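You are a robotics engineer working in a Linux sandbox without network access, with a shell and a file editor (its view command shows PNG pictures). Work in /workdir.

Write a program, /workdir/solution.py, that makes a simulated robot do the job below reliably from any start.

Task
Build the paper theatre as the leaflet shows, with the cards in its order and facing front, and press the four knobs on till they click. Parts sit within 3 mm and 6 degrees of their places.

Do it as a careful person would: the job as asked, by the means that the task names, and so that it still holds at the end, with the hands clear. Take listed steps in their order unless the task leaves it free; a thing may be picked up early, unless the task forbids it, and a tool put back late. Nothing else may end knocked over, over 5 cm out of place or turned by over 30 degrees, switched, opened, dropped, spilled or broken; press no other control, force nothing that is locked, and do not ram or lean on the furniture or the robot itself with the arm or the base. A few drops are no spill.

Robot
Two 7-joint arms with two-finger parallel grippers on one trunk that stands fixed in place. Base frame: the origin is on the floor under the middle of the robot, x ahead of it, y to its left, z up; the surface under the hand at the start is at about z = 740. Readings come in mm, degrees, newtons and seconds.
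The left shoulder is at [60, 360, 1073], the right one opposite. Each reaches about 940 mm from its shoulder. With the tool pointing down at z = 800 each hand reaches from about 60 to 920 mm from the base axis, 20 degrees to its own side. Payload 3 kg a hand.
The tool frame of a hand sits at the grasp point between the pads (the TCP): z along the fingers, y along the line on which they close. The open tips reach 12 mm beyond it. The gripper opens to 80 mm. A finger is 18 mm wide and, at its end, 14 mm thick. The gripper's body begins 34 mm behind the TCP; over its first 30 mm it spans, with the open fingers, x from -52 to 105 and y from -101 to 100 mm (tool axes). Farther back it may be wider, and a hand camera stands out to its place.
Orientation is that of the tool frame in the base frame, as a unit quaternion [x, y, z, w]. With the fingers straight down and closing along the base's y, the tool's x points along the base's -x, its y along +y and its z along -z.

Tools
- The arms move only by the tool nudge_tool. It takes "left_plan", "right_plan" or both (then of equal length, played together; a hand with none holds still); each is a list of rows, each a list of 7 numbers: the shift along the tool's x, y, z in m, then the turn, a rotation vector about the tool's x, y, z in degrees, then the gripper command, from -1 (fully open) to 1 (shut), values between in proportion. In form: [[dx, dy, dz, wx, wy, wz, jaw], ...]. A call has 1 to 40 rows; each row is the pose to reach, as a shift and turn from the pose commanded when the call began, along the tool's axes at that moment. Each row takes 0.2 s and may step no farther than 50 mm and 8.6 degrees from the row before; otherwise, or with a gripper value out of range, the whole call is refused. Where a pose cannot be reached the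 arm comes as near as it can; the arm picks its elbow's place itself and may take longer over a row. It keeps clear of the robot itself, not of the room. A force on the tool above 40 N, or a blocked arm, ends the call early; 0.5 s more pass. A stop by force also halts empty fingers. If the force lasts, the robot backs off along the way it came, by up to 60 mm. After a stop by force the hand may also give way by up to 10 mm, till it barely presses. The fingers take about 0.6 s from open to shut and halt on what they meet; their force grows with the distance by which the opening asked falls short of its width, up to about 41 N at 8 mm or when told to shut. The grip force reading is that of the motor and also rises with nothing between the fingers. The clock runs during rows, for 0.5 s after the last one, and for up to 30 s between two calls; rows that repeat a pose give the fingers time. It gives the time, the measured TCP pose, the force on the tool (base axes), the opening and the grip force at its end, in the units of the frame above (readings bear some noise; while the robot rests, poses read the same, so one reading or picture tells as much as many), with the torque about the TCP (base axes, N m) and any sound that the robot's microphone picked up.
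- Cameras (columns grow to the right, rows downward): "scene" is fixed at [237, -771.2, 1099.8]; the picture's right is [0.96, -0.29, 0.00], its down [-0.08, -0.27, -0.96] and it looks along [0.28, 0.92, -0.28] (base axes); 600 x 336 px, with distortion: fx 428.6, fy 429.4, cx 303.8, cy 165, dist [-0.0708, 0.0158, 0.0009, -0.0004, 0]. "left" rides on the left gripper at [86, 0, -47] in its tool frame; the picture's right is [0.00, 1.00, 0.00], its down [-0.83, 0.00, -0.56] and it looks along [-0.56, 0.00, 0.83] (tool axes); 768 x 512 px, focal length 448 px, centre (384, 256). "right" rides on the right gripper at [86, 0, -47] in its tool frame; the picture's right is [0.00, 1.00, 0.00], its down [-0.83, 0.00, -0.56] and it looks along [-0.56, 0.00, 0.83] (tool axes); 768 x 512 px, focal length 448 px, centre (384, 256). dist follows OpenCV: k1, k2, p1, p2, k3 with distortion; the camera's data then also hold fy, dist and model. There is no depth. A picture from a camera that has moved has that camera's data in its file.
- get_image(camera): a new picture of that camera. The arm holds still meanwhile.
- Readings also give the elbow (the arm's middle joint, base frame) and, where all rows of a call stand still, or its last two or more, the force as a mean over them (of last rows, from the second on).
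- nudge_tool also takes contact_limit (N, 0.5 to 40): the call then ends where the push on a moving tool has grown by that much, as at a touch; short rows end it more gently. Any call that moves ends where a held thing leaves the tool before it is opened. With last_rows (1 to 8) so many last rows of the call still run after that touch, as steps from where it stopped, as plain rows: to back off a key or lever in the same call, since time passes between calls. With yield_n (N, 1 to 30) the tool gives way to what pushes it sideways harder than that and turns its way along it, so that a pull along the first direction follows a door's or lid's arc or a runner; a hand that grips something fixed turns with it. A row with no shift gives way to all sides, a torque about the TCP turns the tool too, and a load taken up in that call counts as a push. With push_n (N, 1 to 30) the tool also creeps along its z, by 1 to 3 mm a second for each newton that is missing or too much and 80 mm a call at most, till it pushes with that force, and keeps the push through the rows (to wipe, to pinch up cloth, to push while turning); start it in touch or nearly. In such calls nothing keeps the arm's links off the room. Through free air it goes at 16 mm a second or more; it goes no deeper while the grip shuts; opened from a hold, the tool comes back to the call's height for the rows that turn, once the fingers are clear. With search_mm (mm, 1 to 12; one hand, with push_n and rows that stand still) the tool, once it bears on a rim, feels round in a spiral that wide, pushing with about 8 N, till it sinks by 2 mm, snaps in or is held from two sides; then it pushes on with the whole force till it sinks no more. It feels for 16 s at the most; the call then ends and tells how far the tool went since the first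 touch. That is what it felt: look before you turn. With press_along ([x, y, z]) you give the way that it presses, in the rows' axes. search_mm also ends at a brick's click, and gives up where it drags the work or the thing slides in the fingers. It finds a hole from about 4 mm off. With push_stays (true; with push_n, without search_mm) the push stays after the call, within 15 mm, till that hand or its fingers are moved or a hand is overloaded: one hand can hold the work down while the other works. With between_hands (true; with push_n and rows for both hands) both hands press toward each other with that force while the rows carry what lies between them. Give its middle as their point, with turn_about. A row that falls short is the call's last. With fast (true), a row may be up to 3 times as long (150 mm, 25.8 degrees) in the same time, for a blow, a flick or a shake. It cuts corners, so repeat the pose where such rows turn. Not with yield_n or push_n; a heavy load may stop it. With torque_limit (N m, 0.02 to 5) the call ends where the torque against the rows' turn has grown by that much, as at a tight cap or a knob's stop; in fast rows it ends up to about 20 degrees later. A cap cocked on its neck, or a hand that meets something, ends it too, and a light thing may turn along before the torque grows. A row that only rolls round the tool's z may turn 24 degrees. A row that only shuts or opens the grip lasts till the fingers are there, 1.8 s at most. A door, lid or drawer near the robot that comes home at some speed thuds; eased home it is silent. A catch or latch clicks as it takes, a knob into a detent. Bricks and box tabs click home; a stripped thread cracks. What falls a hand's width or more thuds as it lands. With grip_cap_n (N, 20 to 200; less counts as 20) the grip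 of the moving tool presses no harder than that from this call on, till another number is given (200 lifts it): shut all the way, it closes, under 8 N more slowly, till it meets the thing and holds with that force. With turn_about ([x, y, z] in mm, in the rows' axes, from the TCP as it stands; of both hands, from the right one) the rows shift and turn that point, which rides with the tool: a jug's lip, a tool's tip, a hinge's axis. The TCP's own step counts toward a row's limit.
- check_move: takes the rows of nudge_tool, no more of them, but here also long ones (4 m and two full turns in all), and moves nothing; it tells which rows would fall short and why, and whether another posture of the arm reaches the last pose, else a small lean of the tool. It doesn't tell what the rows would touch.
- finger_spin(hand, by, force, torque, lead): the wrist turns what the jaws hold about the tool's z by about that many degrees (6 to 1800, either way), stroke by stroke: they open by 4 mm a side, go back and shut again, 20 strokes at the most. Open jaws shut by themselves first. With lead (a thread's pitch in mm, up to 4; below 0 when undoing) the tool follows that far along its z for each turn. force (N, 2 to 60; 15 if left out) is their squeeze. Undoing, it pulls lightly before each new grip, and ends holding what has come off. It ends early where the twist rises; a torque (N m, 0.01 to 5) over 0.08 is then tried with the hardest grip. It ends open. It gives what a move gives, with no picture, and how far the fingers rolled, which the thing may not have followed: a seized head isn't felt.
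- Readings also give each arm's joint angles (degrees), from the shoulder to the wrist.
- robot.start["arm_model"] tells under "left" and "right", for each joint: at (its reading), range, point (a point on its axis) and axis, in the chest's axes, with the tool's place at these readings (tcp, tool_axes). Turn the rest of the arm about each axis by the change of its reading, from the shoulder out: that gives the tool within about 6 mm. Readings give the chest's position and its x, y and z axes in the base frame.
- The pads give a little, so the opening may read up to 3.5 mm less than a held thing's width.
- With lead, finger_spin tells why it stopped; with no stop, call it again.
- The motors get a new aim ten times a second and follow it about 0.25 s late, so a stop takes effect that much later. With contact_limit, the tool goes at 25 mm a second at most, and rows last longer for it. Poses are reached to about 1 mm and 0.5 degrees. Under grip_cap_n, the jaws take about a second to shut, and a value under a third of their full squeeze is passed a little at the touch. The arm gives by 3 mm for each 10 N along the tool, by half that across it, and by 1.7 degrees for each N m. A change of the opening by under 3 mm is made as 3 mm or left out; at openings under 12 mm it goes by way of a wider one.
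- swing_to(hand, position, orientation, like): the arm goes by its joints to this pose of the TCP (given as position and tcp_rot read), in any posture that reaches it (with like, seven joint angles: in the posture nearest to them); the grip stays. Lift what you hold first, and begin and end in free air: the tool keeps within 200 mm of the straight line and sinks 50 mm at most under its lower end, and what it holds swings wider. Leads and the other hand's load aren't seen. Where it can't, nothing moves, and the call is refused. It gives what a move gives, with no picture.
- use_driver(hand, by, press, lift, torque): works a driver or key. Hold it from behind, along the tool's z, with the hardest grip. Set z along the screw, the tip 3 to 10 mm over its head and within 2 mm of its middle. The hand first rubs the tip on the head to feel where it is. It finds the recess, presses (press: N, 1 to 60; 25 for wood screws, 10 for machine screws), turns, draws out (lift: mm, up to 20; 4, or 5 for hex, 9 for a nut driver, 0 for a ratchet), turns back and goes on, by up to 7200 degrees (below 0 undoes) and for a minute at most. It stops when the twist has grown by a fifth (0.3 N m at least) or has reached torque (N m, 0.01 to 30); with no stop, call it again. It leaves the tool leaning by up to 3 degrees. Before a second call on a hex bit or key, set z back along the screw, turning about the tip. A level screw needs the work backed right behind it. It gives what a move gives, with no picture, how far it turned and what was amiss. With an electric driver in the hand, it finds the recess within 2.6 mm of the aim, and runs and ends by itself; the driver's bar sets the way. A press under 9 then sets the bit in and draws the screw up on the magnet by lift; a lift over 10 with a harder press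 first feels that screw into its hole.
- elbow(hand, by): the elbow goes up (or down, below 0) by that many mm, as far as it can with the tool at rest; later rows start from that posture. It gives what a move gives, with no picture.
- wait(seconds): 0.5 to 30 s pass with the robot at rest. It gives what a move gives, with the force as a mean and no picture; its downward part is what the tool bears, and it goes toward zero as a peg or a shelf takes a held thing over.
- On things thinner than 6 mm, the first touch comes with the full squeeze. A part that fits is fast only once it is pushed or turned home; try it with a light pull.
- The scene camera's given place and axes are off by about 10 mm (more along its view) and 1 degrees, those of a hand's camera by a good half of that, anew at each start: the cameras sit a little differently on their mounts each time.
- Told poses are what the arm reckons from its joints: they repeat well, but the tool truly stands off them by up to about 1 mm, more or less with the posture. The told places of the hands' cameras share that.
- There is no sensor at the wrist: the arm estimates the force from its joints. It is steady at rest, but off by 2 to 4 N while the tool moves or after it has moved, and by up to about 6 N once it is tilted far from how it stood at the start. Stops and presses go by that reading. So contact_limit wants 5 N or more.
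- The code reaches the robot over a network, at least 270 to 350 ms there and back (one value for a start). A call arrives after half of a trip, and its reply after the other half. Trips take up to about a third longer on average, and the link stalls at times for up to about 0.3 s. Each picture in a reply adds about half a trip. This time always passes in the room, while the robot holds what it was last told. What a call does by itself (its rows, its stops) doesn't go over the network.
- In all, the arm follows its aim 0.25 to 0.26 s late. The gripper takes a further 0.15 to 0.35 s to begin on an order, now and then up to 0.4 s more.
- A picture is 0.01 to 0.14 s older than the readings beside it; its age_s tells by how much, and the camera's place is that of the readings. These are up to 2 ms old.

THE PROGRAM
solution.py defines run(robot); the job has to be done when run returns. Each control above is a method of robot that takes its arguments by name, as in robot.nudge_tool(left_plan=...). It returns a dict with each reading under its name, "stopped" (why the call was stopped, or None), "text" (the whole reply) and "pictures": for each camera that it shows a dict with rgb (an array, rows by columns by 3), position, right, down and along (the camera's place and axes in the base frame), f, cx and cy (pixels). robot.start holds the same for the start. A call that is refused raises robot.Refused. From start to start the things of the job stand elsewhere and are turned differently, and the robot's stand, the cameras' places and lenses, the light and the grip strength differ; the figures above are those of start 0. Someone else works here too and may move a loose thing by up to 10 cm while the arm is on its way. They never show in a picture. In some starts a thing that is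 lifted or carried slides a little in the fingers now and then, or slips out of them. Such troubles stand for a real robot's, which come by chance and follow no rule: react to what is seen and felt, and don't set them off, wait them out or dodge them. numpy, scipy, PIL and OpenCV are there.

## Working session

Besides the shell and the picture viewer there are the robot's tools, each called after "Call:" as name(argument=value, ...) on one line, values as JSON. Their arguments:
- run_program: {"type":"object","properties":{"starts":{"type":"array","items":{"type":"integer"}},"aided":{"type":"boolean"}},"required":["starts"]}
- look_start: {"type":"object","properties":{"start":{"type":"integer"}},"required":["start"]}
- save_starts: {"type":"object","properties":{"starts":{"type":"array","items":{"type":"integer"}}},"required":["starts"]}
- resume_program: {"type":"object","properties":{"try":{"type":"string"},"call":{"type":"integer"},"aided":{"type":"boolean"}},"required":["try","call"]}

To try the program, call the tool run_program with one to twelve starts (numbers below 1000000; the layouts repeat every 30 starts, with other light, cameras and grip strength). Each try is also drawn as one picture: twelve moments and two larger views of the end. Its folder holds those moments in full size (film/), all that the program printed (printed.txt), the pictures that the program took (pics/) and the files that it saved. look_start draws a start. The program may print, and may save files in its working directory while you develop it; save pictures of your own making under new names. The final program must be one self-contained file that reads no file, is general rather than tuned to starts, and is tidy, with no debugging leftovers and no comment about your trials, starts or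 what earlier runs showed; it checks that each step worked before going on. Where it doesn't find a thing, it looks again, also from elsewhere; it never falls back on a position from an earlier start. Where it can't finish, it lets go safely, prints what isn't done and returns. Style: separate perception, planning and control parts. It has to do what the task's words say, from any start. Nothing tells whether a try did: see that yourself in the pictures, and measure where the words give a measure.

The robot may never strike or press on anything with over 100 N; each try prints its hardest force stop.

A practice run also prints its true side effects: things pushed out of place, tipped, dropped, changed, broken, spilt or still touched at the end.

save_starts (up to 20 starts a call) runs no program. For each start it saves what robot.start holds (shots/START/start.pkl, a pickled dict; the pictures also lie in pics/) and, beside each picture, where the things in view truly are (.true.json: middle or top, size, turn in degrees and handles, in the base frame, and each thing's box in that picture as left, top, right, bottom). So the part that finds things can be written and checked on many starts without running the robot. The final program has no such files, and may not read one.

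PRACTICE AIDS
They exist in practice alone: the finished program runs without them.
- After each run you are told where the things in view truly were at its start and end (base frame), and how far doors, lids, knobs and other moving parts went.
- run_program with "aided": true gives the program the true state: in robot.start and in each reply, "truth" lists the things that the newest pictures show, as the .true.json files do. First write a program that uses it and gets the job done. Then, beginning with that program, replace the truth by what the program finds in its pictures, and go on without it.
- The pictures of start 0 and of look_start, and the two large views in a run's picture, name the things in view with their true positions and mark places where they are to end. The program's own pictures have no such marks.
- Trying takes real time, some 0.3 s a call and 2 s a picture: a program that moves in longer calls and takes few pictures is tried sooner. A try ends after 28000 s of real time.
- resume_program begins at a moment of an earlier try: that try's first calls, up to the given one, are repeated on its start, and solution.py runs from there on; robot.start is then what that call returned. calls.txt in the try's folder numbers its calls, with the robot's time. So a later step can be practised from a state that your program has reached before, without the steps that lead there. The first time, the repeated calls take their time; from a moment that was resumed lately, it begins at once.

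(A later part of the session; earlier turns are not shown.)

```bash
cd /workdir && cat src/80_job.py src/75_rescue.py
```

```text
# ======================================================================================================================
# The job
# ======================================================================================================================

AWKWARD = 2.2                       # from this cost of a transfer on, it is worth sliding something into a better place
PATIENCE = 11                       # so many setbacks are put up with


class Builder:
    """Works through the leaflet's steps."""

    def __init__(self, robot):
        self.site = Site(robot)
        self.scene = self.site.scene
        self.handler = Handler(self.site)
        self.setbacks = 0

    @contextlib.contextmanager
    def attempt(self):
        """Takes note of what goes wrong in a step."""
        try:
            yield
        except Trouble as trouble:
            print(f"Setback: {trouble}.")
            log("TROUBLE", trouble)  # DEV
            self.setbacks += trouble.weight
            if isinstance(trouble, Lost):
                self.scene.lose(trouble.part)

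    def advance(self, steps):
        """Does the next thing: brings a part to its seat, or makes room for that."""
        plan = plan_transfer(self.scene, self.site.reaches, steps[0])
        slide = plan.cost > AWKWARD and plan_slide(self.scene, self.site.reaches, steps, plan)
        if slide:
            self.handler.drag(slide)
        elif plan.cost < IMPOSSIBLE:
            self.handler.transfer(plan)
        else:
            raise Stuck(f"no arm can bring the {plan.part.name} to its place")

    def build(self):
        self.site.survey()
        for _ in range(60):
            steps = open_steps(self.scene)
            if not steps or self.setbacks > PATIENCE or any(arm.load for arm in self.site.arms.values()):
                return
            _snapshot(self)  # DEV
            with self.attempt():
                if self.scene.lost:
                    Rescue(self.handler, self.scene.lost[0]).run()
                else:
                    self.advance(steps)
            self.free_hands()

    def free_hands(self):
        """Lets go of whatever the hands still hold."""
        for arm in self.site.arms.values():
            for get_rid in (self.handler.put_back, self.handler.set_down):
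                with self.attempt():
                    if arm.load is not None:
                        arm.park(self.scene.headroom())
                        get_rid(arm)
            with self.attempt():
                if arm.load is None and not arm.opening:
                    arm.withdraw(min(arm.width + 18, OPEN), self.scene.headroom())

    def undone(self):
        steps = building_steps() if "stage" in self.scene.missing() else open_steps(self.scene)
        return [name for step in steps for name, _ in step]


def run(robot):
    builder = Builder(robot)
    with builder.attempt():
        builder.build()
    builder.free_hands()
    with builder.attempt():
        builder.site.park()
    print("Not done: " + ", ".join(builder.undone()) if builder.undone() else "The theatre is built.")
class Rescue:
    """Gets a part back that has slipped out of the fingers, or is not where it should be."""

    FAR, NEAR = 420, 280            # from these distances it is looked for, and looked at

    def __init__(self, handler, part):
        self.handler, self.site, self.scene, self.part = handler, handler.site, handler.scene, part

    @property
    def middle(self):
        return apply(self.part.pose, self.part.shape.middle)

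    @property
    def seats(self):
        return free_seats(self.scene, self.part)

    def run(self):
        """Ends with the part in a seat, or else in a better place on the table."""
        self.locate()
        if self.scene.adopt(self.part, self.seats):
            return
        pickup = plan_pickup(self.scene, self.site.reaches, self.part)
        if pickup is None:
            self.shove(plan_shove(self.scene, self.site.reaches, self.part))
        else:
            side, grip = pickup
            self.pick_up(self.site.arms[side], grip)
            self.bring_home(self.site.arms[side])

    def locate(self):
        """Looks for the part below where it was last, and then all over the table."""
        last, below = self.part.pose, np.append(self.middle[:2], TABLE)
        xs, ys = (np.linspace(low + 70, high - 70, count) for low, high, count in zip(*self.scene.field, (3, 4)))
        spots = sorted(np.array(list(itertools.product(xs, ys, [TABLE]))), key=lambda spot: length(spot - below))
        for spot, distance in [(below, self.FAR), (below, self.NEAR)] + [(spot, self.FAR) for spot in spots]:
            if self.search(spot, distance) > 0.4 and self.search(self.middle, self.NEAR) > 0.58:
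                return
            self.part.local = last
        raise Stuck(f"the {self.part.name} is nowhere to be seen")

    def search(self, spot, distance):
        """Looks at a spot from several sides, and leaves the part at its likeliest pose. Returns how well it shows."""
        options = [(arm, circling(self.scene, arm.reach, spot, distance)) for arm in self.site.arms.values()]
        arm, hands = max(options, key=lambda option: (len(option[1]), -length(option[0].reach.shoulder - spot)))
        if not hands:
            return 0.0
        arm.opening = OPEN
        views = [self.site.look_from(arm, hand) for hand in min(hands, hands[::-1], key=lambda way: length(offset(arm.aim, way[0])))]
        self.scene.refresh(views)
        places = {(base, *seat[:3, 3]): base.pose @ seat for base, seat in self.seats}
        return Search(self.scene, self.part, views).run([self.part.pose, *places.values()])

    def shove(self, plan):
        if plan.side is None:
            raise Stuck(f"no hand can get at the {self.part.name} where it lies")
        arm = self.site.arms[plan.side]
        arm.opening = 0
        self.site.go(arm, plan.hand)
        arm.touch_down(raised(plan.hand, 4), raised(plan.hand, -6))
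        if offset(arm.aim, plan.hand)[2] < 4:
            arm.move(pose(plan.pull) @ arm.aim, step=3, push_n=6)
            arm.aim = arm.pose
        raise Trouble(f"the {self.part.name} could not be picked up where it lay")

    def pick_up(self, arm, grip):
        part, world = self.part, self.scene.things + [self.part]
        arm.opening = grip.opening
        self.site.go(arm, backed_off(part.pose @ grip.approach))
        arm.approach(backed_off(part.pose @ grip.approach))
        view = arm.look()
        before = part.pose  # DEV
        fit([view], world, {part: (1, 1, 1, 0.5, 0.5, 0.5)}, 10)
        found, expected = tally(view, world, [part])
        log("   near", np.array([found, expected]), offset(before, part.pose))  # DEV
        if found < 0.3 * expected - 5:
            raise Trouble(f"the {part.name} is no longer where it was seen")
        hand = part.pose @ grip.approach
        arm.touch_down(*[backed_off(hand, distance) for distance in (25, 5, -FEEL)])
        short = offset(arm.aim, hand)[2]
        log("   short", round(short, 1), arm.force)  # DEV
        if short > 3.5:
            arm.creep(backed_off(hand))
            raise Trouble(f"the fingers did not get round the {part.name}")
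        for opening in np.arange(grip.opening - 6, HANDLING[part.kind].width, -6):
            arm.grip(opening)
        arm.grip(0)
        log("   closed", arm.width, arm.force)  # DEV
        for _ in range(int(np.ptp(part.shape.bounds, axis=0).max() / 20) + 1):
            arm.creep(raised(arm.aim, 15), limit=15)
            log("   up", arm.width, arm.force, bool(arm.reply["stopped"]))  # DEV
        if arm.width < 0.7:
            raise Trouble(f"the {part.name} did not stay in the fingers")
        self.scene.regain(part)
        arm.hold(part, backed_off(grip.grasp, short))

    def gauge(self, arm):
        """Shows a flat part to the other hand's camera, which sees how it sits between the fingers."""
        other, sign = self.site.arms[OTHER[arm.side]], arm.reach.sign
        fingers = self.site.look_from(arm, hand_pose(560, 60 * sign, 1000)).fingers
        for yaw, pitch in ((50, -35), (65, -48)):
            other.travel(looking_at(self.middle, 330, sign * yaw, pitch), self.scene.headroom())
            if self.scene.gauge_load(other.look(), arm.pads, fingers):
                return
        self.handler.set_down(arm)
        raise Trouble(f"cannot make out the {self.part.name} in the fingers")

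    def hand_over(self, giver, taker, plan):
        self.site.go(giver, giver.bringing(plan.place))
        hand, opening = giver.aim @ inverse(giver.grasp) @ plan.grasp, HANDLING[self.part.kind].opening + 6
        taker.opening = opening
        taker.travel(backed_off(hand, 130), self.scene.headroom())
        if not taker.creep(backed_off(hand, 60), hand, limit=7):
            taker.grip(0)
        log("   HANDED", taker.width, taker.force, giver.force)  # DEV
        taken = abs(taker.width - HANDLING[self.part.kind].width) < 1.5
        if taken:
            giver.load = None
            taker.hold(self.part, plan.grasp)
        leaver = giver if taken else taker
        leaver.grip(leaver.width + 12)
        leaver.approach(backed_off(leaver.aim, 110))
        leaver.park(self.scene.headroom())
        if not taken:
            raise Trouble(f"the other hand did not get hold of the {self.part.name}")

    def bring_home(self, arm):
        """Brings the part that was picked up to a seat, by way of the other hand where this one holds it awkwardly."""
        scene, part = self.scene, self.part
        if part.kind in FLAT:
            self.gauge(arm)
            handover = plan_handover(scene, self.site.reaches, part, arm.side, arm.grasp, self.seats)
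            if handover.cost < plan_goal(scene, arm.reach, part, arm.grasp, self.seats).cost:
                giver, arm = arm, self.site.arms[OTHER[arm.side]]
                self.hand_over(giver, arm, handover)
                self.gauge(arm)
        goal = plan_goal(scene, arm.reach, part, arm.grasp, self.seats)
        log("   GOAL", round(goal.cost, 2), goal.base and goal.base.name, offset(DOWN, arm.grasp))  # DEV
        if goal.base is None:
            self.handler.set_down(arm)
        else:
            self.handler.deliver(arm, goal.base, goal.seat)
```

```bash
cd /workdir && cat src/57_regrasp.py src/70_handler.py
```

```text
# A way to take a loose part: the tool's pose in it while the fingers close, its pose once the part has turned into line
# with them, the opening at which they meet it, and the one with which they come.
Grip = collections.namedtuple("Grip", "cost approach grasp span opening")
Goal = collections.namedtuple("Goal", "cost base seat")
Handover = collections.namedtuple("Handover", "cost grasp place")
Shove = collections.namedtuple("Shove", "cost side hand pull")
OTHER = {"left": "right", "right": "left"}
FEEL = 2.0                          # a loose part is taken this much deeper than planned, unless the fingers touch
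MEETINGS = np.array([upright(500, 0, 130, yaw) @ pose(turn=(0, swing, 0)) for yaw in (0, -20, 20) for swing in range(0, 360, 30)])
by_cost = operator.attrgetter("cost")


def face_grips(part):
    """A flat part is taken by its faces, from any side. If the hand comes askew, the part turns into line later."""
    way, shape = HANDLING[part.kind], part.shape
    for bearing, shift in itertools.product(range(0, 360, 15), (0, -0.4, 0.4, -0.78, 0.78)):
        line = pose(shape.middle, (0, bearing, 0)) @ pose((shift * shape.bounds[1][0], 0, 0))
        points = apply(inverse(line), shape.cloud)
        rim = points[abs(points[:, 0]) < 7, 2].max()
        for flip, depth, skew in itertools.product((0, 180), (22, 12, 6), (0, -15, 15, -28, 28, -36, 36, -42, 42)):
            edge, sink = line @ upright(0, 0, rim, flip) @ DOWN, pose((0, 0, depth - TIP))
            cost = shift ** 2 / 2 + 5 / depth + abs(np.sin(np.radians(2 * bearing))) / 2 + (skew / 35) ** 2
            span = (way.width + (depth + FEEL) * abs(np.sin(np.radians(skew)))) / np.cos(np.radians(skew))
            side = np.copysign(0.5, skew)
            approach = edge @ pose((0, -side * way.width, 0), (skew, 0, 0)) @ pose((0, side * span, 0)) @ sink
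            yield from (Grip(cost + 8 / spare, approach, edge @ sink, span, span + spare) for spare in (17, 8))


def pinch_grips(part):
    """A figure is pinched by its edges, across or lengthwise, and a knob across its middle."""
    if part.kind == "figure":
        frames = [upright(0, 0, z, 90 * sign) for z in (11, 17) for sign in SIGNS]
        frames += [pose(part.shape.middle, (90 * sign, 0, 0)) for sign in SIGNS]
        spots = [(0, 6), (0, 9), (0, 11.5)]
    else:
        frames, spots = [upright(0, 0, 10, yaw) for yaw in range(0, 360, 15)], [(0, 7), (-4.5, 7), (4.5, 7)]
    for frame, turn, (x, z), spare in itertools.product(frames, range(0, 360, 10), spots, (14, 6)):
        grasp = frame @ pose(turn=(0, turn, 0)) @ DOWN @ pose((-x, 0, -z))
        yield Grip((x / 5) ** 2 + (z / 12) ** 2 + 5 / spare, grasp, grasp, span_of(part, grasp), span_of(part, grasp) + spare)


def loose_grips(part):
    if part.kind == "roof":
        return [Grip(cost, grasp, grasp, *HANDLING["roof"][:2]) for cost, grasp in zip(*grasps("roof"))]
    return [*(face_grips(part) if part.kind in FLAT else ()), *(pinch_grips(part) if part.kind in SMALL else ())]


def floor_cost(scene, hand, opening):
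    """What speaks against a low pose of the hand. Beside the kit, unknown things may lie on the table."""
    points = apply(hand, hand_corners(round(opening)))
    gaps = points[..., 2] - scene.floor(points.reshape(-1, 3)).reshape(-1, 8)
    body = points[:-6].reshape(-1, 3)
    astray = ~scene.on_field(body, 10) & (body[:, 2] < TABLE + 35) & (body[:, 0] > scene.field[0][0])
    return IMPOSSIBLE * (gaps[:-6].min() < 6 or gaps[-6:].min() < 0.5) + 1.5 * astray.any()


def access_cost(scene, reach, hand, opening, obstacles):
    """What speaks against coming to a pose along the fingers, after coming down from above."""
    cost = floor_cost(scene, hand, opening)
    wrist = reach.wrist(hand)
    cost += IMPOSSIBLE * (min(wrist[2] - TABLE, length(obstacles - wrist).min()) < 85)
    for stop in [hand] + [raised(backed_off(hand), height) for height in (25, 50, 80)]:
        if cost < IMPOSSIBLE:
            cost += room_cost(stop, opening, obstacles)
    return cost


def backed_off(hand, distance=35):
    return hand @ pose((0, 0, -distance))


def free_seats(scene, part):
    """The empty seats for a part: on its stand, and on the stage if it is the part's turn."""
    seats = [(scene["stage"], seat) for name, seats in open_steps(scene)[0] if name == part.name for seat in seats]
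    for place in STANDS[part.home.kind].places if part.home else ():
        if all(length(other.seat[:3, 3] - place[:3]) > 1 for other in scene.parts_of(part.home)):
            turns = range(0, 360, {"knob": 30, "wall": 360}.get(part.kind, 180))
            seats += [(part.home, upright(*place) @ upright(0, 0, 0, turn)) for turn in turns]
    return seats


def plan_goal(scene, reach, part, grasp, seats):
    """The best of the seats for a part that is held by this grasp. The camera has to see below the part for that."""
    best, way = Goal(IMPOSSIBLE, None, None), HANDLING[part.kind]
    pitch = np.degrees(np.arctan2(grasp[2, 0], -grasp[2, 2]))
    by_faces = abs(grasp[1, 1]) > 0.9
    if abs(pitch) < 5 if part.kind == "knob" else by_faces and -32 < pitch < 47:
        obstacles = scene.obstacles(part)
        for base, seat in seats:
            hand = raised(base.pose @ seat @ grasp, way.release * (base.kind == "stage"))
            cost = reach_cost(reach, hand) + ((pitch / 25) ** 2 if base.kind == "stage" else 1 + (pitch / 45) ** 2)
            if cost < best.cost:
                cost += floor_cost(scene, hand, way.opening) + room_cost(hand, way.opening, obstacles)
                best = min(best, Goal(cost, base, seat), key=by_cost)
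    return best


def meeting_places(scene, left, right):
    """Poses of a part above the table at which both hands may hold it with these grasps, each from its own side."""
    across = unit(right[:3, 2] - left[:3, 2])
    turn = Rotation.align_vectors([(0, 1, 0), (0, 0, -1)], [across, left[:3, 2] + right[:3, 2] - 0.01 * left[:3, 0]])[0]
    centred = block_diag(turn.as_matrix(), 1) @ pose(-(left[:3, 3] + right[:3, 3]) / 2)
    return raised(MEETINGS @ centred, scene.headroom())


def plan_handover(scene, reaches, part, side, held, seats):
    """The best way for the other hand to take over a part, so that it can bring it to one of the seats."""
    best, opening = Handover(IMPOSSIBLE, None, None), HANDLING[part.kind].opening + 6
    backs = np.linspace(0, part.shape.bounds[1][2] - 24, 5) if part.kind == "figure" else (0,)
    for (cost, grasp), back in itertools.product(zip(*grasps(part.kind)), backs):
        grasp, cost = backed_off(grasp, back), cost + 2 + back / 20
        for first, second in itertools.permutations([(grasp, opening), (held, span_of(part, held))]):
            if cost < best.cost:
                cost += room_cost(*first, apply(second[0], hand_cloud(round(second[1]))))
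        if cost < best.cost:
            hands = {side: held, OTHER[side]: grasp}
            places = meeting_places(scene, **hands)
            costs = sum(reach_cost(reaches[name], places @ hand) + (1 + (places @ hand)[:, 2, 2]) / 2 for name, hand in hands.items())
            cost += costs.min() + plan_goal(scene, reaches[OTHER[side]], part, grasp, seats).cost
            best = min(best, Handover(cost, grasp, places[costs.argmin()]), key=by_cost)
    return best


def plan_pickup(scene, reaches, part):
    """The arm and the grip with which a loose part is best picked up, with a view to what follows. May be None."""
    def sequel(side, grasp):
        cost = plan_goal(scene, reaches[side], part, grasp, seats).cost
        if part.kind in FLAT and cost > 2.5:
            cost = min(cost, plan_handover(scene, reaches, part, side, grasp, seats).cost)
        if part.kind == "knob":
            tilt = length(offset(pose(), stance(part, backed_off(grasp, -FEEL / 2)))[3:])
            cost = min(cost, 1.5 + (tilt / 22) ** 2, 5 + tilt / 60)
        return min(cost, 9) if part.kind == "figure" else cost      # small parts can be set down in a better way

    seats, obstacles, grips = free_seats(scene, part), scene.obstacles(part), loose_grips(part)
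    hands = part.pose @ np.array([grip.approach for grip in grips])
    costs = np.array([grip.cost for grip in grips]) + 2 * (1 + hands[:, 2, 2]) + IMPOSSIBLE * (hands[:, 2, 2] > -0.45)
    options = [(cost, side, index) for side, reach in reaches.items() for index, cost in enumerate(costs + reach_cost(reach, hands))]
    best, lowest, sequels = None, 2 * IMPOSSIBLE, {}
    for cost, side, index in sorted(option for option in options if option[0] < IMPOSSIBLE):
        grip = grips[index]
        key = side, grip.grasp.tobytes()
        if cost + sequels.get(key, 0) < lowest and sequels.get(key, 0) < IMPOSSIBLE:
            cost += access_cost(scene, reaches[side], hands[index], grip.opening, obstacles)
            if cost < IMPOSSIBLE:
                cost += room_cost(backed_off(hands[index], -FEEL), grip.span, obstacles)
            if cost < IMPOSSIBLE and crowding(grip.approach, grip.opening, part.shape.cloud) < 1:
                if key not in sequels:
                    sequels[key] = sequel(side, grip.grasp)
                if sequels[key] < IMPOSSIBLE and cost + sequels[key] < lowest:
                    best, lowest = (side, grip), cost + sequels[key]
    log("   pickup", round(lowest, 2), best and (best[0], offset(DOWN, best[1].grasp), round(offset(best[1].grasp, best[1].approach)[3]), best[1].opening))  # DEV
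    return best


def plan_shove(scene, reaches, part):
    """How shut fingers can come down on a loose part, and draw it towards the open."""
    def narrowness(pull):
        blocked = max(np.mean(scene.floor(points + share * pull) > points[:, 2] + 2) for share in (0.3, 0.6, 1))
        gaps = surroundings.query((points + pull)[:, :2])[0]
        return 100 * (blocked + np.mean(~scene.on_field(points + pull, -10))) - np.sqrt(gaps.clip(0, 50)).mean()

    obstacles, points = scene.obstacles(part), apply(part.pose, part.shape.cloud)
    surroundings, middle = KDTree(obstacles[:, :2]), apply(part.pose, part.shape.middle)
    pull = min((distance * upright(0, 0, 0, bearing)[:3, 0] for distance in (20, 38) for bearing in range(0, 360, 20)), key=narrowness)
    best = Shove(IMPOSSIBLE, None, None, pull)
    for x, y, yaw in itertools.product((0, -9, 9), (0, -9, 9), range(0, 360, 30)):
        hand = hand_pose(*middle + (x, y, 0), yaw)
        below = np.all(abs(apply(inverse(hand), points)[:, :2]) < (9, 14), axis=1)
        hand[2, 3] = TIP + points[below | ~below.any(), 2].max()
        for side, reach in reaches.items():
            cost = np.hypot(x, y) / 9 + reach_cost(reach, np.array([hand, pose(pull) @ hand])).max()
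            if cost < best.cost:
                cost += max(access_cost(scene, reach, pose(share * pull) @ hand, 0, obstacles) for share in (0, 0.5, 1))
                best = min(best, Shove(cost, side, hand, pull), key=by_cost)
    log("   shove", round(best.cost, 2), best.side, pull)  # DEV
    return best


class Handler:
    """Takes parts from their seats, carries them, and lets go of them."""

    def __init__(self, site):
        self.site, self.scene = site, site.scene

    def seize(self, arm, part, grasp):
        """Closes the fingers on a part where it stands. Returns False where things turn out to stand elsewhere."""
        way, base = HANDLING[part.kind], part.parent or part
        arm.opening = OPEN
        self.site.go(arm, raised(part.pose @ grasp, 70))
        if not self.site.watch(arm, base):
            return False
        arm.opening = way.opening
        arm.approach(raised(part.pose @ grasp, part.shape.bounds[1][2] - way.point[2] + 25))
        view = self.site.watch(arm, base)
        if not view:
            return False
        if part in self.scene.parts_of(base):
            self.scene.focus(view, part)
            log("   focus", round(support(view, self.scene.things, part), 2), offset(part.seat, part.local))  # DEV
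        if not arm.creep(part.pose @ grasp):
            arm.grip(0)
        log("   gripped", arm.width, arm.reply[arm.side + "_grip_force"], arm.force, offset(part.pose @ grasp, arm.pose))  # DEV
        if abs(arm.width - way.width) > 1.5:
            arm.withdraw(way.opening, self.scene.headroom())
            raise Lost(part, "is not where it was") if part in self.scene.things else Trouble("the fingers missed the post")
        return True

    def drag(self, slide):
        """Slides the stage or a stand over the table."""
        arm, base = self.site.arms[slide.side], slide.part.parent
        log("SLIDE", base.name, slide.part.name, slide.side, round(slide.cost, 2), offset(slide.way[0], slide.way[-1]))  # DEV
        if self.seize(arm, slide.part, slide.grasp):
            hold, start = inverse(base.pose) @ arm.aim, base.pose @ inverse(slide.way[0])
            arm.creep(*[start @ place @ hold for place in slide.way[1:]], limit=15)
            log("   dragged", arm.force, bool(arm.reply["stopped"]))  # DEV
            base.local = levelled(arm.aim @ inverse(hold), TABLE)
            self.let_go(arm, slide.part)
            self.site.watch(arm, base)
            log("   off by", offset(start @ slide.way[-1], base.pose))  # DEV

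    def transfer(self, plan):
        """Takes a part from its stand to its seat on the stage."""
        arm, part = self.site.arms[plan.side], plan.part
        log("PICK", part.name, plan.side, round(plan.cost, 2), offset(DOWN, plan.grasp))  # DEV
        if self.seize(arm, part, plan.grasp):
            self.lift(arm, part, plan.grasp)
            self.deliver(arm, self.scene["stage"], plan.seat)

    def lift(self, arm, part, grasp):
        flat = part.kind != "knob"      # the fingers centre a part, and leave it free only between their faces
        miss = offset(arm.pose, part.pose @ grasp) * (flat, 0, 1, 0, flat, 0)
        self.scene.vacate(part)
        arm.hold(part, grasp @ inverse(pose(miss[:3], miss[3:])))
        arm.glide(raised(arm.aim, 20), step=5)

    def deliver(self, arm, base, seat):
        """Brings the part in a hand to a seat, and makes sure that it sits there, if need be from other sides."""
        part = arm.load
        Fitting(self.site, arm, base, seat).run()
        self.let_go(arm, part)
        view = arm.look()
        if not (self.scene.follow(view, base) and self.scene.is_seated(view, part)):
            if not self.site.inspect(base, self.site.arms.values(), lambda view, _: self.scene.is_seated(view, part)):
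                raise Lost(part, "is not in its place")

    def let_go(self, arm, part):
        way = HANDLING[part.kind]
        arm.withdraw(max(way.opening, min(arm.width + 12, OPEN)), self.scene.headroom())

    def put_back(self, arm):
        """Brings the part in a hand to an empty seat on its stand, if there is a way."""
        seats = [(base, seat) for base, seat in free_seats(self.scene, arm.load) if base is arm.load.home]
        goal = plan_goal(self.scene, arm.reach, arm.load, arm.grasp, seats)
        log("TROUBLE, putting back", round(goal.cost, 2))  # DEV
        if goal.base is not None:
            self.deliver(arm, goal.base, goal.seat)

    def set_down(self, arm):
        """Puts the part in a hand on a free spot of the table. It is loose from then on."""
        part = arm.load
        for place in free_spots(self.scene, arm.reach, part, arm.grasp):
            self.site.go(arm, arm.bringing(place))
            arm.touch_down(*[arm.bringing(raised(place, height)) for height in (4, -6)])
            log("   SET DOWN", place[:3, 3], place[2, :3], offset(place, part.pose), arm.force)  # DEV
            if part.pose[2, 3] < place[2, 3] + 12:
                break
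        else:
            raise Trouble(f"there is no place to set the {part.name} down")
        arm.load = None
        self.scene.lose(part)
        self.let_go(arm, part)
```

```bash
cd /workdir && cat src/60_control.py src/65_site.py
```

```text
# ======================================================================================================================
# Control
# ======================================================================================================================

OPEN = 80.0


class Trouble(Exception):
    """A step did not work."""

    weight = 1


class Stuck(Trouble):
    """There seems to be no way on."""

    weight = 6


class Lost(Trouble):
    """The place of a part is no longer known."""

    def __init__(self, part, reason):
        super().__init__(f"the {part.name} {reason}")
        self.part = part


class Arm:
    """One arm with its gripper and its camera."""

    POSTURE = [-30, -30, 0, 150, 0, 60, -30]    # the joints' angles at rest, with the elbow up

    def __init__(self, robot, side):
        self.robot, self.side = robot, side
        self.reach = Reach(side, robot.start)
        self.eye = Eye()
        self.reply = robot.start
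        self.bias = np.zeros(3)     # from the reading of the tool's place to where the camera's place puts it
        self.aim = self.pose
        self.opening = self.width
        self.hand = Thing("hand", Shape(), self.pose)
        self.pads = Thing("pads", Shape(), parent=self.hand)
        self.load = None
        self.clicks = 0
        self.rest = hand_pose(380, self.reach.sign * 560, 1060)

    @property
    def pose(self):
        turn = Rotation.from_quat(self.reply[self.side + "_tcp_rot"]).as_rotvec(degrees=True)
        return pose(self.reply[self.side + "_position"] + self.bias, turn)

    @property
    def width(self):
        return self.reply[self.side + "_width"]

    @property
    def force(self):
        return np.array(self.reply[self.side + "_contact_force"])

    @property
    def holding(self):
        return self.load is not None and self.width > 0.35 * HANDLING[self.load.kind].width

    @property
    def grasp(self):
        """The tool's pose in its load."""
        return inverse(self.pads.local @ self.load.local)

    def hold(self, part, grasp):
        """The part goes with the hand from now on."""
        self.load, self.pads.local, self.pads.seat = part, pose(), pose()
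        part.parent, part.local = self.pads, inverse(grasp)

    def look(self):
        picture = self.robot.get_image(camera=self.side)["pictures"][self.side]
        view = View(picture, self.eye, self.width)
        self.bias = self.bias + (view.hand[:3, 3] - self.pose[:3, 3]) / 2
        self.aim = between(self.aim, view.hand, 0.6)
        self.hand.local = view.hand
        return view

    def bringing(self, place):
        """The pose of the hand that has its load at this place."""
        return place @ self.grasp

    def _send(self, poses, **options):
        jaw = float(np.clip(1 - 2 * self.opening / OPEN, -1, 1))
        rows = []
        for hand in poses:
            step = offset(self.aim, hand)
            if rows and length(step[3:] - rows[-1][3:6]) > 90:
                step[3:] -= 360 * unit(step[3:])
            rows.append([*(step[:3] / 1000).tolist(), *step[3:].tolist(), jaw])
        return self._command(poses, self.robot.nudge_tool, **{self.side + "_plan": rows}, **options)

    def _command(self, poses, control, **arguments):
        try:
            self.reply = control(**arguments)
        except self.robot.Refused as refusal:
            raise Trouble(f"a move was refused: {refusal}") from refusal
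        stop = self.reply["stopped"]
        self.hand.local = self.pose
        self.aim = poses[-1] if not stop else self._nearest_on([self.aim] + poses) if "row's line" in stop else self.pose
        self.clicks += any(sound in str(self.reply.get("heard")) for sound in ("snap", "click"))
        log("   !!", stop, self.reply.get("heard"), self.width, level=3 * (not self.reply.get("heard") and (not stop or "row's line" in stop)))  # DEV
        if self.load is not None and not self.holding:
            part, self.load = self.load, None
            raise Lost(part, "slipped out of the fingers")
        return stop

    def play(self, poses, **options):
        """Goes through the poses, one row each. Returns why the arm was stopped, or None."""
        for first in range(0, len(poses), 40):
            stop = self._send(poses[first:first + 40], **options)
            if not stop and length(offset(self.aim, self.pose)) > 3 and length(self.force) < 8:
                log("   LAG", offset(self.aim, self.pose))  # DEV
                stop = self._send([self.aim] * 6)       # near its full stretch the arm lags behind
            if stop:
                return stop
            if length(offset(self.aim, self.pose)) > 15:
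                self.aim = self.pose
                return "the arm fell short"
        return None

    def _nearest_on(self, poses):
        """The pose on the way through these poses that is nearest to the hand."""
        way = [between(start, end, share) for start, end in zip(poses, poses[1:]) for share in np.linspace(0, 1, 26)]
        reached = self.pose[:3, 3]
        return min(way, key=lambda hand: length(hand[:3, 3] - reached))

    def move(self, *targets, step=40.0, turn_step=7.0, **options):
        """Goes straight from target to target. Returns why the arm was stopped, or None."""
        poses = []
        for start, end in zip((self.aim,) + targets, targets):
            poses += poses[-1:] * (step > 10) + self.reach.path(start, end, step, turn_step)
        return self.play(poses, **options)

    def glide(self, *targets, **options):
        """A move through free air. Its end tells how the commanded pose really lies."""
        stop = self.move(*targets, **options)
        if stop:
            raise Trouble(f"the {self.side} arm did not get there: {stop}")
        if length(offset(self.aim, self.pose)) > 2:
            self.aim = self.pose

    def creep(self, *targets, limit=10.0):
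        """A slow move that ends at a touch. Returns why the arm was stopped, or None."""
        return self.move(*targets, step=5.0, turn_step=2.0, contact_limit=limit)

    def above(self, hand, height):
        """The pose, raised as far as it takes to bring the hand and its load above the height."""
        points = list(hand_corners(round(self.opening)).reshape(-1, 3))
        if self.load is not None:
            points += list(apply(inverse(self.grasp), self.load.shape.corners))
        return raised(hand, max(0.0, height - apply(hand, points)[:, 2].min()))

    def travel(self, target, height):
        """Goes up to the height and across, to the target or to above it."""
        ends = [self.above(end, height) for end in (self.aim, target)]
        sag = max(self.above(hand, height - 8)[2, 3] - hand[2, 3] for hand in self.reach.path(*ends, 200, 10))
        stops = [raised(high, sag) for high, end in zip(ends, (self.aim, ends[1])) if high[2, 3] + sag > end[2, 3] + 2]
        pace = {} if self.load is None else {"step": 30.0, "turn_step": 6.0}
        self.glide(*stops, ends[1], **pace)

    def park(self, height):
        """Goes out of the way. If the arm has wound itself into an odd posture, it unwinds there."""
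        if length(offset(self.aim, self.rest)) > 20:
            self.travel(self.rest, height)
            joints = self.side + "_joint angles"
            if abs(np.subtract(self.reply[joints], self.POSTURE)).max() > 50:
                log("   UNWIND", self.side, np.array(self.reply[joints]))  # DEV
                self._command([self.rest], self.robot.swing_to, hand=self.side, position=self.rest[:3, 3].tolist(),
                              orientation=Rotation.from_matrix(self.rest[:3, :3]).as_quat().tolist(), like=self.POSTURE)
                log("   unwound", np.array(self.reply[joints]), offset(self.aim, self.pose))  # DEV

    def approach(self, *targets):
        """A slow move among the things on the table, on which nothing should be touched."""
        if self.creep(*targets):
            raise Trouble(f"the {self.side} hand touched something on its way")

    def touch_down(self, *targets):
        """A slow move, very slow between the last two targets. After a touch, the hand eases off upwards."""
        last = [between(*targets[-2:], share) for share in np.linspace(0, 1, 8)]
        if self.creep(*targets[:-2], *last, limit=7):
            self.move(raised(self.aim, 0.5))

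    def grip(self, opening):
        self.opening = opening
        self.play([self.aim])

    def withdraw(self, opening, height):
        """Opens the fingers and takes them straight up, to above the height."""
        self.grip(opening)
        self.glide(self.above(raised(self.aim, 70), height), step=20)



# Hand poses from which the left camera overlooks the table: x, y, z, yaw and pitch. The right one mirrors them.
OVERLOOKS = [(560, 30, 1130, 0, 15), (670, 220, 1120, 0, 15), (500, 220, 1130, 0, 20)]
MORE_OVERLOOKS = [(700, 60, 1100, -20, 15), (640, 380, 1120, 0, 20), (430, 330, 1110, 0, 25), (430, 60, 1110, -20, 25)]


class Site:
    """The two arms at the table. Moves them about, and keeps the scene up to date with what their cameras show."""

    def __init__(self, robot):
        self.arms = {side: Arm(robot, side) for side in ("left", "right")}
        self.reaches = {side: arm.reach for side, arm in self.arms.items()}
        self.scene = Scene()

    def park(self, but=None):
        for arm in self.arms.values():
            if arm is not but:
                arm.park(self.scene.headroom())

    def go(self, arm, target):
        """Takes an arm to a pose or to above it, once the other one is out of the way."""
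        self.park(but=arm)
        arm.travel(target, self.scene.headroom())

    def look_from(self, arm, hand):
        self.go(arm, hand)
        return arm.look()

    def overlook(self, arm, spots):
        sign = arm.reach.sign
        return [self.look_from(arm, hand_pose(x, sign * y, z, sign * yaw, pitch)) for x, y, z, yaw, pitch in spots]

    def survey(self):
        """Calibrates the cameras, and finds and names all things of the kit."""
        scene, views = self.scene, []
        for arm in self.arms.values():
            views += self.calibrate(arm)
        for arm in (None, *reversed(self.arms.values())):
            fresh = self.overlook(arm, OVERLOOKS + MORE_OVERLOOKS) if arm and scene.missing() else views
            for kind in scene.missing():
                scene.discover(kind, fresh)
        if scene.missing():
            raise Trouble("not found: " + ", ".join(scene.missing()))
        scene.stake_out(views)
        for name in ("card rack", "figure stand"):
            if not self.inspect(scene[name], self.arms.values(), scene.name_parts):
                raise Trouble(f"cannot tell the parts on the {name} apart")

    def calibrate(self, arm):
        """Calibrates an arm's camera by looking at the stage from several sides. Returns the views."""
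        scene, views, sightings = self.scene, [], []
        for spots, turn in ((OVERLOOKS, 0), (MORE_OVERLOOKS, -20), (OVERLOOKS, 15)):
            views = self.overlook(arm, spots)
            sightings += [(view.told, scene.sight_stage(view)) for view in views]
            for yaw, pitch in ((-5, -10), (55, -5), (105, 0), (150, 15)) if "stage" not in scene.missing() else ():
                hand = looking_at(scene["stage"].pose[:3, 3] + (0, 0, 35), 320, -arm.reach.sign * (yaw + turn), pitch)
                if arm.reach.strain(hand) < 0.7:
                    views.append(self.look_from(arm, hand))
                    sightings.append((views[-1].told, scene.sight_stage(views[-1])))
            place = arm.eye.calibrate([sighting for sighting in sightings if sighting[1] is not None])
            if place is not None:
                scene["stage"].local = place
                return views
        raise Trouble(f"the {arm.side} camera does not show the stage well enough")

    def inspect(self, base, arms, check=None):
        """Looks at a thing from one side after another. Tells whether a view shows it and passes the check."""
        distance = 260 if check and base.kind == "figure stand" else 400
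        for sides in (FACING, FACING if check and base.kind != "stage" else ASKANCE):
            options = [(arm, hand) for arm in arms for hand in viewpoints(self.scene, arm.reach, base, distance, sides)]
            for arm, hand in sorted(options, key=lambda option: length(offset(option[0].aim, option[1])))[:3]:
                view = self.look_from(arm, hand)
                if self.scene.follow(view, base) and (check is None or check(view, base)):
                    return True
        return False

    def watch(self, arm, base):
        """Looks at a thing on the table. Returns the view, or None where something was not at its known place."""
        view = arm.look()
        steady = True
        for thing in [base] + self.scene.strays(view, base):
            before = thing.pose
            found = self.scene.follow(view, thing)
            if not found and not self.inspect(thing, [arm]):
                raise Trouble(f"cannot make out the {thing.name}")
            steady = steady and found and length(offset(before, thing.pose)) < 8
            log("   MOVED", thing.name, found, offset(before, thing.pose), level=3 * steady)  # DEV
        return view if steady else None
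```

```bash
cd /workdir && cat src/68_fitting.py src/90_dev.py; cat dev/sub.py dev/ev.sh dev/lg.sh
```

```text
class Fitting:
    """Brings the part in a hand home: to its seat on the stage, or back to the one on its stand."""

    NUDGES = ((0, 0), (0, 0), (0, 0.8), (0, -0.8), (0.8, 0), (-0.8, 0))     # where to aim in one try after another
    HOPS = ((1.2, 0), (-1.2, 0), (0, 1), (0, -1), (2.4, 0), (-2.4, 0))       # along the hand's axes

    def __init__(self, site, arm, base, seat):
        self.site, self.scene, self.arm, self.base, self.seat = site, site.scene, arm, base, seat
        self.part, self.way = arm.load, HANDLING[arm.load.kind]
        self.nudge = np.eye(4)
        self.seen_elsewhere = False     # the part does not stand out here, but it did against another background
        self.enter = {"card": self.slide_in, "roof": self.put_over, "knob": self.press_on}.get(self.part.kind, self.slot_in)
        if base.kind != "stage":
            self.way = self.way._replace(entry=max(0, base.shape.bounds[1][2] - seat[2, 3]), release=0)
            self.enter = self.put_over if self.part.kind == "knob" else self.slot_in

    @property
    def place(self):
        return self.base.pose @ self.seat @ self.nudge

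    @property
    def height(self):
        return offset(self.place, self.part.pose)[2]

    def run(self):
        """Ends with the part in its seat, still between the fingers."""
        for x, y in self.NUDGES:
            self.nudge, self.seen_elsewhere = pose((x, y, 0)), False
            self.line_up()
            if self.enter():
                self.arm.load = None
                self.scene.install(self.part, self.base, self.seat)
                return
            log("   FAILED", self.part.name, self.arm.look() and "")  # DEV
            if self.height > self.way.entry + 3:
                self.hang_lower()
            self.arm.glide(raised(self.arm.aim, max(5, self.way.entry + 10 - self.height)), step=8)
        raise Trouble(f"the {self.part.name} does not go in")

    def look(self):
        """Finds the seat and the part anew. Returns the view, or None where either was not where it was thought."""
        view = self.site.watch(self.arm, self.base)
        if view is None:
            return None
        before = self.arm.pads.local
        if not self.scene.find_in_hand(view, self.arm.pads) and not self.seen_elsewhere:
            self.seen_elsewhere = self.scene.find_in_hand(self.site.look_from(self.arm, self.arm.rest), self.arm.pads)
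            if not self.seen_elsewhere:
                raise Trouble(f"cannot make out the {self.part.name} in the fingers")
            return None
        log("   at", offset(self.place, self.part.pose))  # DEV
        return view if length(offset(before, self.arm.pads.local)) < 5 else None

    def line_up(self):
        """Ends with the part closely above the way into its seat."""
        arm, entry = self.arm, self.way.entry
        aside = pose((0, -4 * (self.part.kind == "wall"), 0))       # a wall passes the posts on its way down
        for _ in range(6):
            hand = arm.bringing(raised(self.place, self.way.release))
            if arm.reach.strain(hand) > 1.15 or crowding(hand, self.way.opening, self.scene.obstacles(self.part)) > 1.6:
                raise Trouble(f"the hand cannot get to the place of the {self.part.name} with this grasp")
            hand = arm.bringing(raised(self.place @ aside, entry + 40))
            loose = self.enter == self.slide_in and all(part.kind != "card" for part in self.scene.parts_of(self.base))
            self.site.go(arm, stepping_back(self.scene, arm.reach, hand) if loose else hand)
            view = self.look()
            if view:
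                if loose:
                    self.scene.gauge_walls(view)
                arm.glide(arm.bringing(raised(self.place @ aside, entry + 35)), step=10)
                if arm.creep(arm.bringing(raised(self.place @ aside, entry + 22)), arm.bringing(raised(self.place, entry + 9))):
                    self.hang_lower()
                elif self.look():
                    return
        raise Trouble(f"the {self.base.name} does not stay in its place")

    def hang_lower(self):
        """The part touched too soon. Unless a new look shows why, it has slid down in the fingers."""
        log("   EARLY touch", self.height)  # DEV
        if self.look() and self.height > self.way.entry + 3:
            pads = self.arm.pads
            pads.local = pads.seat = inverse(self.arm.hand.pose) @ raised(pads.pose, self.way.entry - self.height)

    def lower(self, *ways, limit=7):
        """Lowers the part through poses relative to its place, till it is there or touches. Returns its height."""
        self.arm.creep(*[self.arm.bringing(self.place @ way) for way in ways], limit=limit)
        log("   lowered", offset(self.place, self.part.pose), self.arm.force, bool(self.arm.reply["stopped"]), _extra(self.arm.reply))  # DEV
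        return self.height

    def ground(self, view):
        """The part touches a rim of known height. That settles its distance from the camera, which pictures tell poorly."""
        corners = apply(self.part.pose, self.part.shape.corners)
        lowest = corners[corners[:, 2] < corners[:, 2].min() + 0.5]
        ray = unit(min(lowest - view.pose[:3, 3], key=length))
        shift = ray * np.clip((self.place[2, 3] + self.way.entry - lowest[:, 2].min()) / ray[2], -2.5, 2.5)
        self.arm.pads.local = inverse(view.hand) @ pose(shift) @ self.arm.pads.pose
        log("   grounded", shift)  # DEV

    def slot_in(self):
        """A flat part goes into a slot. If it lands on the rim, it is lined up anew and rubbed across the slot."""
        slant, swing = (0.0, 0.9) if self.part.kind == "figure" else (1.2, 1.2)
        slant = pose(turn=(0, slant * np.sign(self.place[:3, 0] @ self.arm.aim[:3, 0]), 0))
        self.lower(raised(slant, self.way.entry + 3.5), slant)
        for x in (0, 0, 1.2, -1.2):
            view = 3.5 <= self.height <= self.way.entry + 3 and self.look()
            if not view:
                break
            self.ground(view)
            rim = [pose((x, 0, self.height + 0.7)) @ slant]
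            rim += [pose((x, 0, self.height + 98.3), (angle, 0, 0)) @ raised(slant, -100) for angle in (0, -swing, swing, 0)]
            self.arm.move(*[self.arm.bringing(self.place @ way) for way in rim], step=1.5, turn_step=0.25)
            log("   rubbed", offset(self.place, self.part.pose), self.arm.force, bool(self.arm.reply["stopped"]))  # DEV
            self.lower(pose((x, 0, 0)) @ slant)
        return self.height < 3.5

    def slide_in(self):
        """A card goes down its grooves. Where the walls lean together, it enters corner first and spreads them."""
        left, right = sorted(apply(wall.local, (0, -4, 112))[0] for wall in self.scene.walls())
        ways = [((left + right) / 2, 3, 0)]
        if right - left < 128:
            ways = [(right - 64.3, 6, 2.5), (right - 64.3, -0.3, 2.5), (left + 64.6, -0.3, 2.5), (left + 64.3, -3, 0)]
        ways = [pose((x, 0, self.way.entry + z), (0, tilt, 0)) for x, z, tilt in ways + [(0, -8, 0)]]
        return self.lower(*ways, pose((0, 0, self.way.release)), limit=9) < self.way.release + 3

    def put_over(self):
        """A part with holes goes over the posts. If it lands on them, it hops about till it finds the way."""
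        rim = self.way.entry
        self.lower(pose((0, 0, rim + 3)), pose(), limit=8)
        axes = self.place[:3, :3].T @ self.arm.aim[:3, :2]
        for hop in self.HOPS:
            if not max(3, rim - 3.5) < self.height < rim + 3:
                break
            self.arm.move(raised(self.arm.aim, 2.5), step=2)
            self.nudge = pose(axes @ hop * (1, 1, 0))
            self.lower(*[pose((0, 0, self.height))] * 2, pose(), limit=8)
        return self.height < 3

    def press_on(self):
        """A knob goes over its post and is pressed till it clicks."""
        clicks = self.arm.clicks
        self.put_over()
        for limit in (24, 34):
            if self.height < self.way.entry - 3.5 and (self.arm.clicks == clicks or limit == 24):
                self.lower(pose((0, 0, -0.42 * limit)), limit=limit)
        return self.arm.clicks > clicks




# ---- development only: records the robot's replies
import pickle as _pickle, time as _time
class _Rec:
    def __init__(s, robot):
        s._r = robot; s.start = robot.start; s.Refused = robot.Refused; s._f = open('rec.pkl', 'wb'); s._n = 0
        s._dump('start', {}, robot.start)
    def _dump(s, name, kw, r):
        r = dict(r); r['pictures'] = {k: {**p, 'rgb': cv2.imencode('.png', np.asarray(p['rgb'], np.uint8))[1]} for k, p in r.get('pictures', {}).items()}
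        _pickle.dump((name, kw, r), s._f); s._f.flush()
    def __getattr__(s, name):
        def call(**kw):
            r = getattr(s._r, name)(**kw); s._n += 1; s._dump(name, kw, r); _LOG['n'] = s._n
            return r
        return call
_LOG = {'n': 0}
def log(*a, level=0):
    if level <= 1: print(f"[{_LOG['n']}]", *a, flush=True, file=_LOG.setdefault('f', None) or _LOG.__setitem__('f', open('log.txt', 'w')) or _LOG['f'])
def _extra(r):
    return {k: v for k, v in r.items() if not k.startswith(('left', 'right', 'chest', 'stopped', 'text', 'time', 'truth', 'pictures'))}
def _snapshot(b):
    T = b.scene.things
    st = {'things': [(t.kind, t.name, T.index(t.parent) if t.parent in T else None, t.local, t.seat) for t in T],
          'arms': {k: (a.bias, a.eye.correction, a.aim, a.opening) for k, a in b.site.arms.items()}, 'field': b.scene.field, 'leaflet': b.scene.leaflet.local,
          'lost': [(t.kind, t.name, None, t.local, t.seat) for t in b.scene.lost]}
    _pickle.dump(st, open(f"state_{_LOG['n']}.pkl", 'wb'))
def _restore(b, st):
    proto = {t.kind: t for k in Scene.BASES for t in stocked(k)}
    n0 = len(st['things']); st['things'] += st.get('lost', [])
    T = [Thing(k, figure_shape(FIGURE_PROFILES[n]) if k == 'figure' else proto[k].shape, l, None, n) for k, n, p, l, s in st['things']]
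    for t, (k, n, p, l, s) in zip(T, st['things']): t.parent = None if p is None else T[p]; t.seat = s
    b.scene.things, b.scene.lost = T[:n0], T[n0:]
    for t in T: t.home = next((b.scene[k] for k in STANDS if STANDS[k].part == t.kind), None)
    b.scene.field, b.scene.leaflet = st['field'], Thing('leaflet', leaflet_shape(), st['leaflet'])
    for k, a in b.site.arms.items(): a.bias, a.eye.correction, a.aim, a.opening = st['arms'][k]; a.bias = np.zeros(3) if isinstance(a.bias, list) else a.bias
_look = Arm.look
def _look2(arm):
    view = _look(arm); S = _LOG.get('site')
    if S is not None and S.scene.leaflet is not None:
        T = S.scene.things
        st = {'things': [(t.kind, t.name, T.index(t.parent) if t.parent in T else None if t.parent is None else -1, t.local, t.seat) for t in T],
              'eye': arm.eye.correction, 'pads': (arm.pads.local, arm.pads.seat), 'width': arm.width, 'side': arm.side, 'n': _LOG['n']}
        with open(_LOG.get('looks', 'looks.pkl'), 'ab') as f: _pickle.dump(st, f)
    return view
Arm.look = _look2
_site_init = Site.__init__
def _site_init2(s, robot): _site_init(s, robot); _LOG['site'] = s
Site.__init__ = _site_init2
_run = run
def run(robot):
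    np.set_printoptions(precision=2, suppress=True, linewidth=200)
    t = _time.time()
    _run(_Rec(robot))
    print('real', round(_time.time() - t), 'cpu', round(_time.process_time()))
def sub(f,a,b):
    import glob
    f=glob.glob(f'/workdir/src/{f}*.py')[0] if len(f)<4 else f
    s=open(f).read(); assert s.count(a)==1,(f,a,s.count(a)); open(f,'w').write(s.replace(a,b))
def cut(f,a,b,new):
    import glob
    f=glob.glob(f'/workdir/src/{f}*.py')[0] if len(f)<4 else f
    s=open(f).read(); assert s.count(a)==1,(f,a,s.count(a)); i=s.index(a); j=s.index(b,i+1) if b else len(s); open(f,'w').write(s[:i]+new+s[j:])
#!/bin/bash
# ev.sh RUNGLOB : notable events of runs
for d in /workdir/runs/$1*; do echo "== $(basename $d) $(head -1 $d/printed.txt)"; grep -E "MOVED|SLID |TROUBLE|FAILED|!!|DROP|WRONG|LAG|EARLY" $d/log.txt | grep -v "snap" | sed 's/  */ /g' | cut -c1-${W:-150} | head -${N:-14}; done
#!/bin/bash
# lg.sh RUN FROM TO
awk -v a=$2 -v b=$3 '{n=substr($1,2)+0; if(n>=a&&n<=b)print}' /workdir/runs/$1*/log.txt | sed 's/  */ /g' | grep -vE "${X:-zzzz}" | cut -c1-${W:-140}
```

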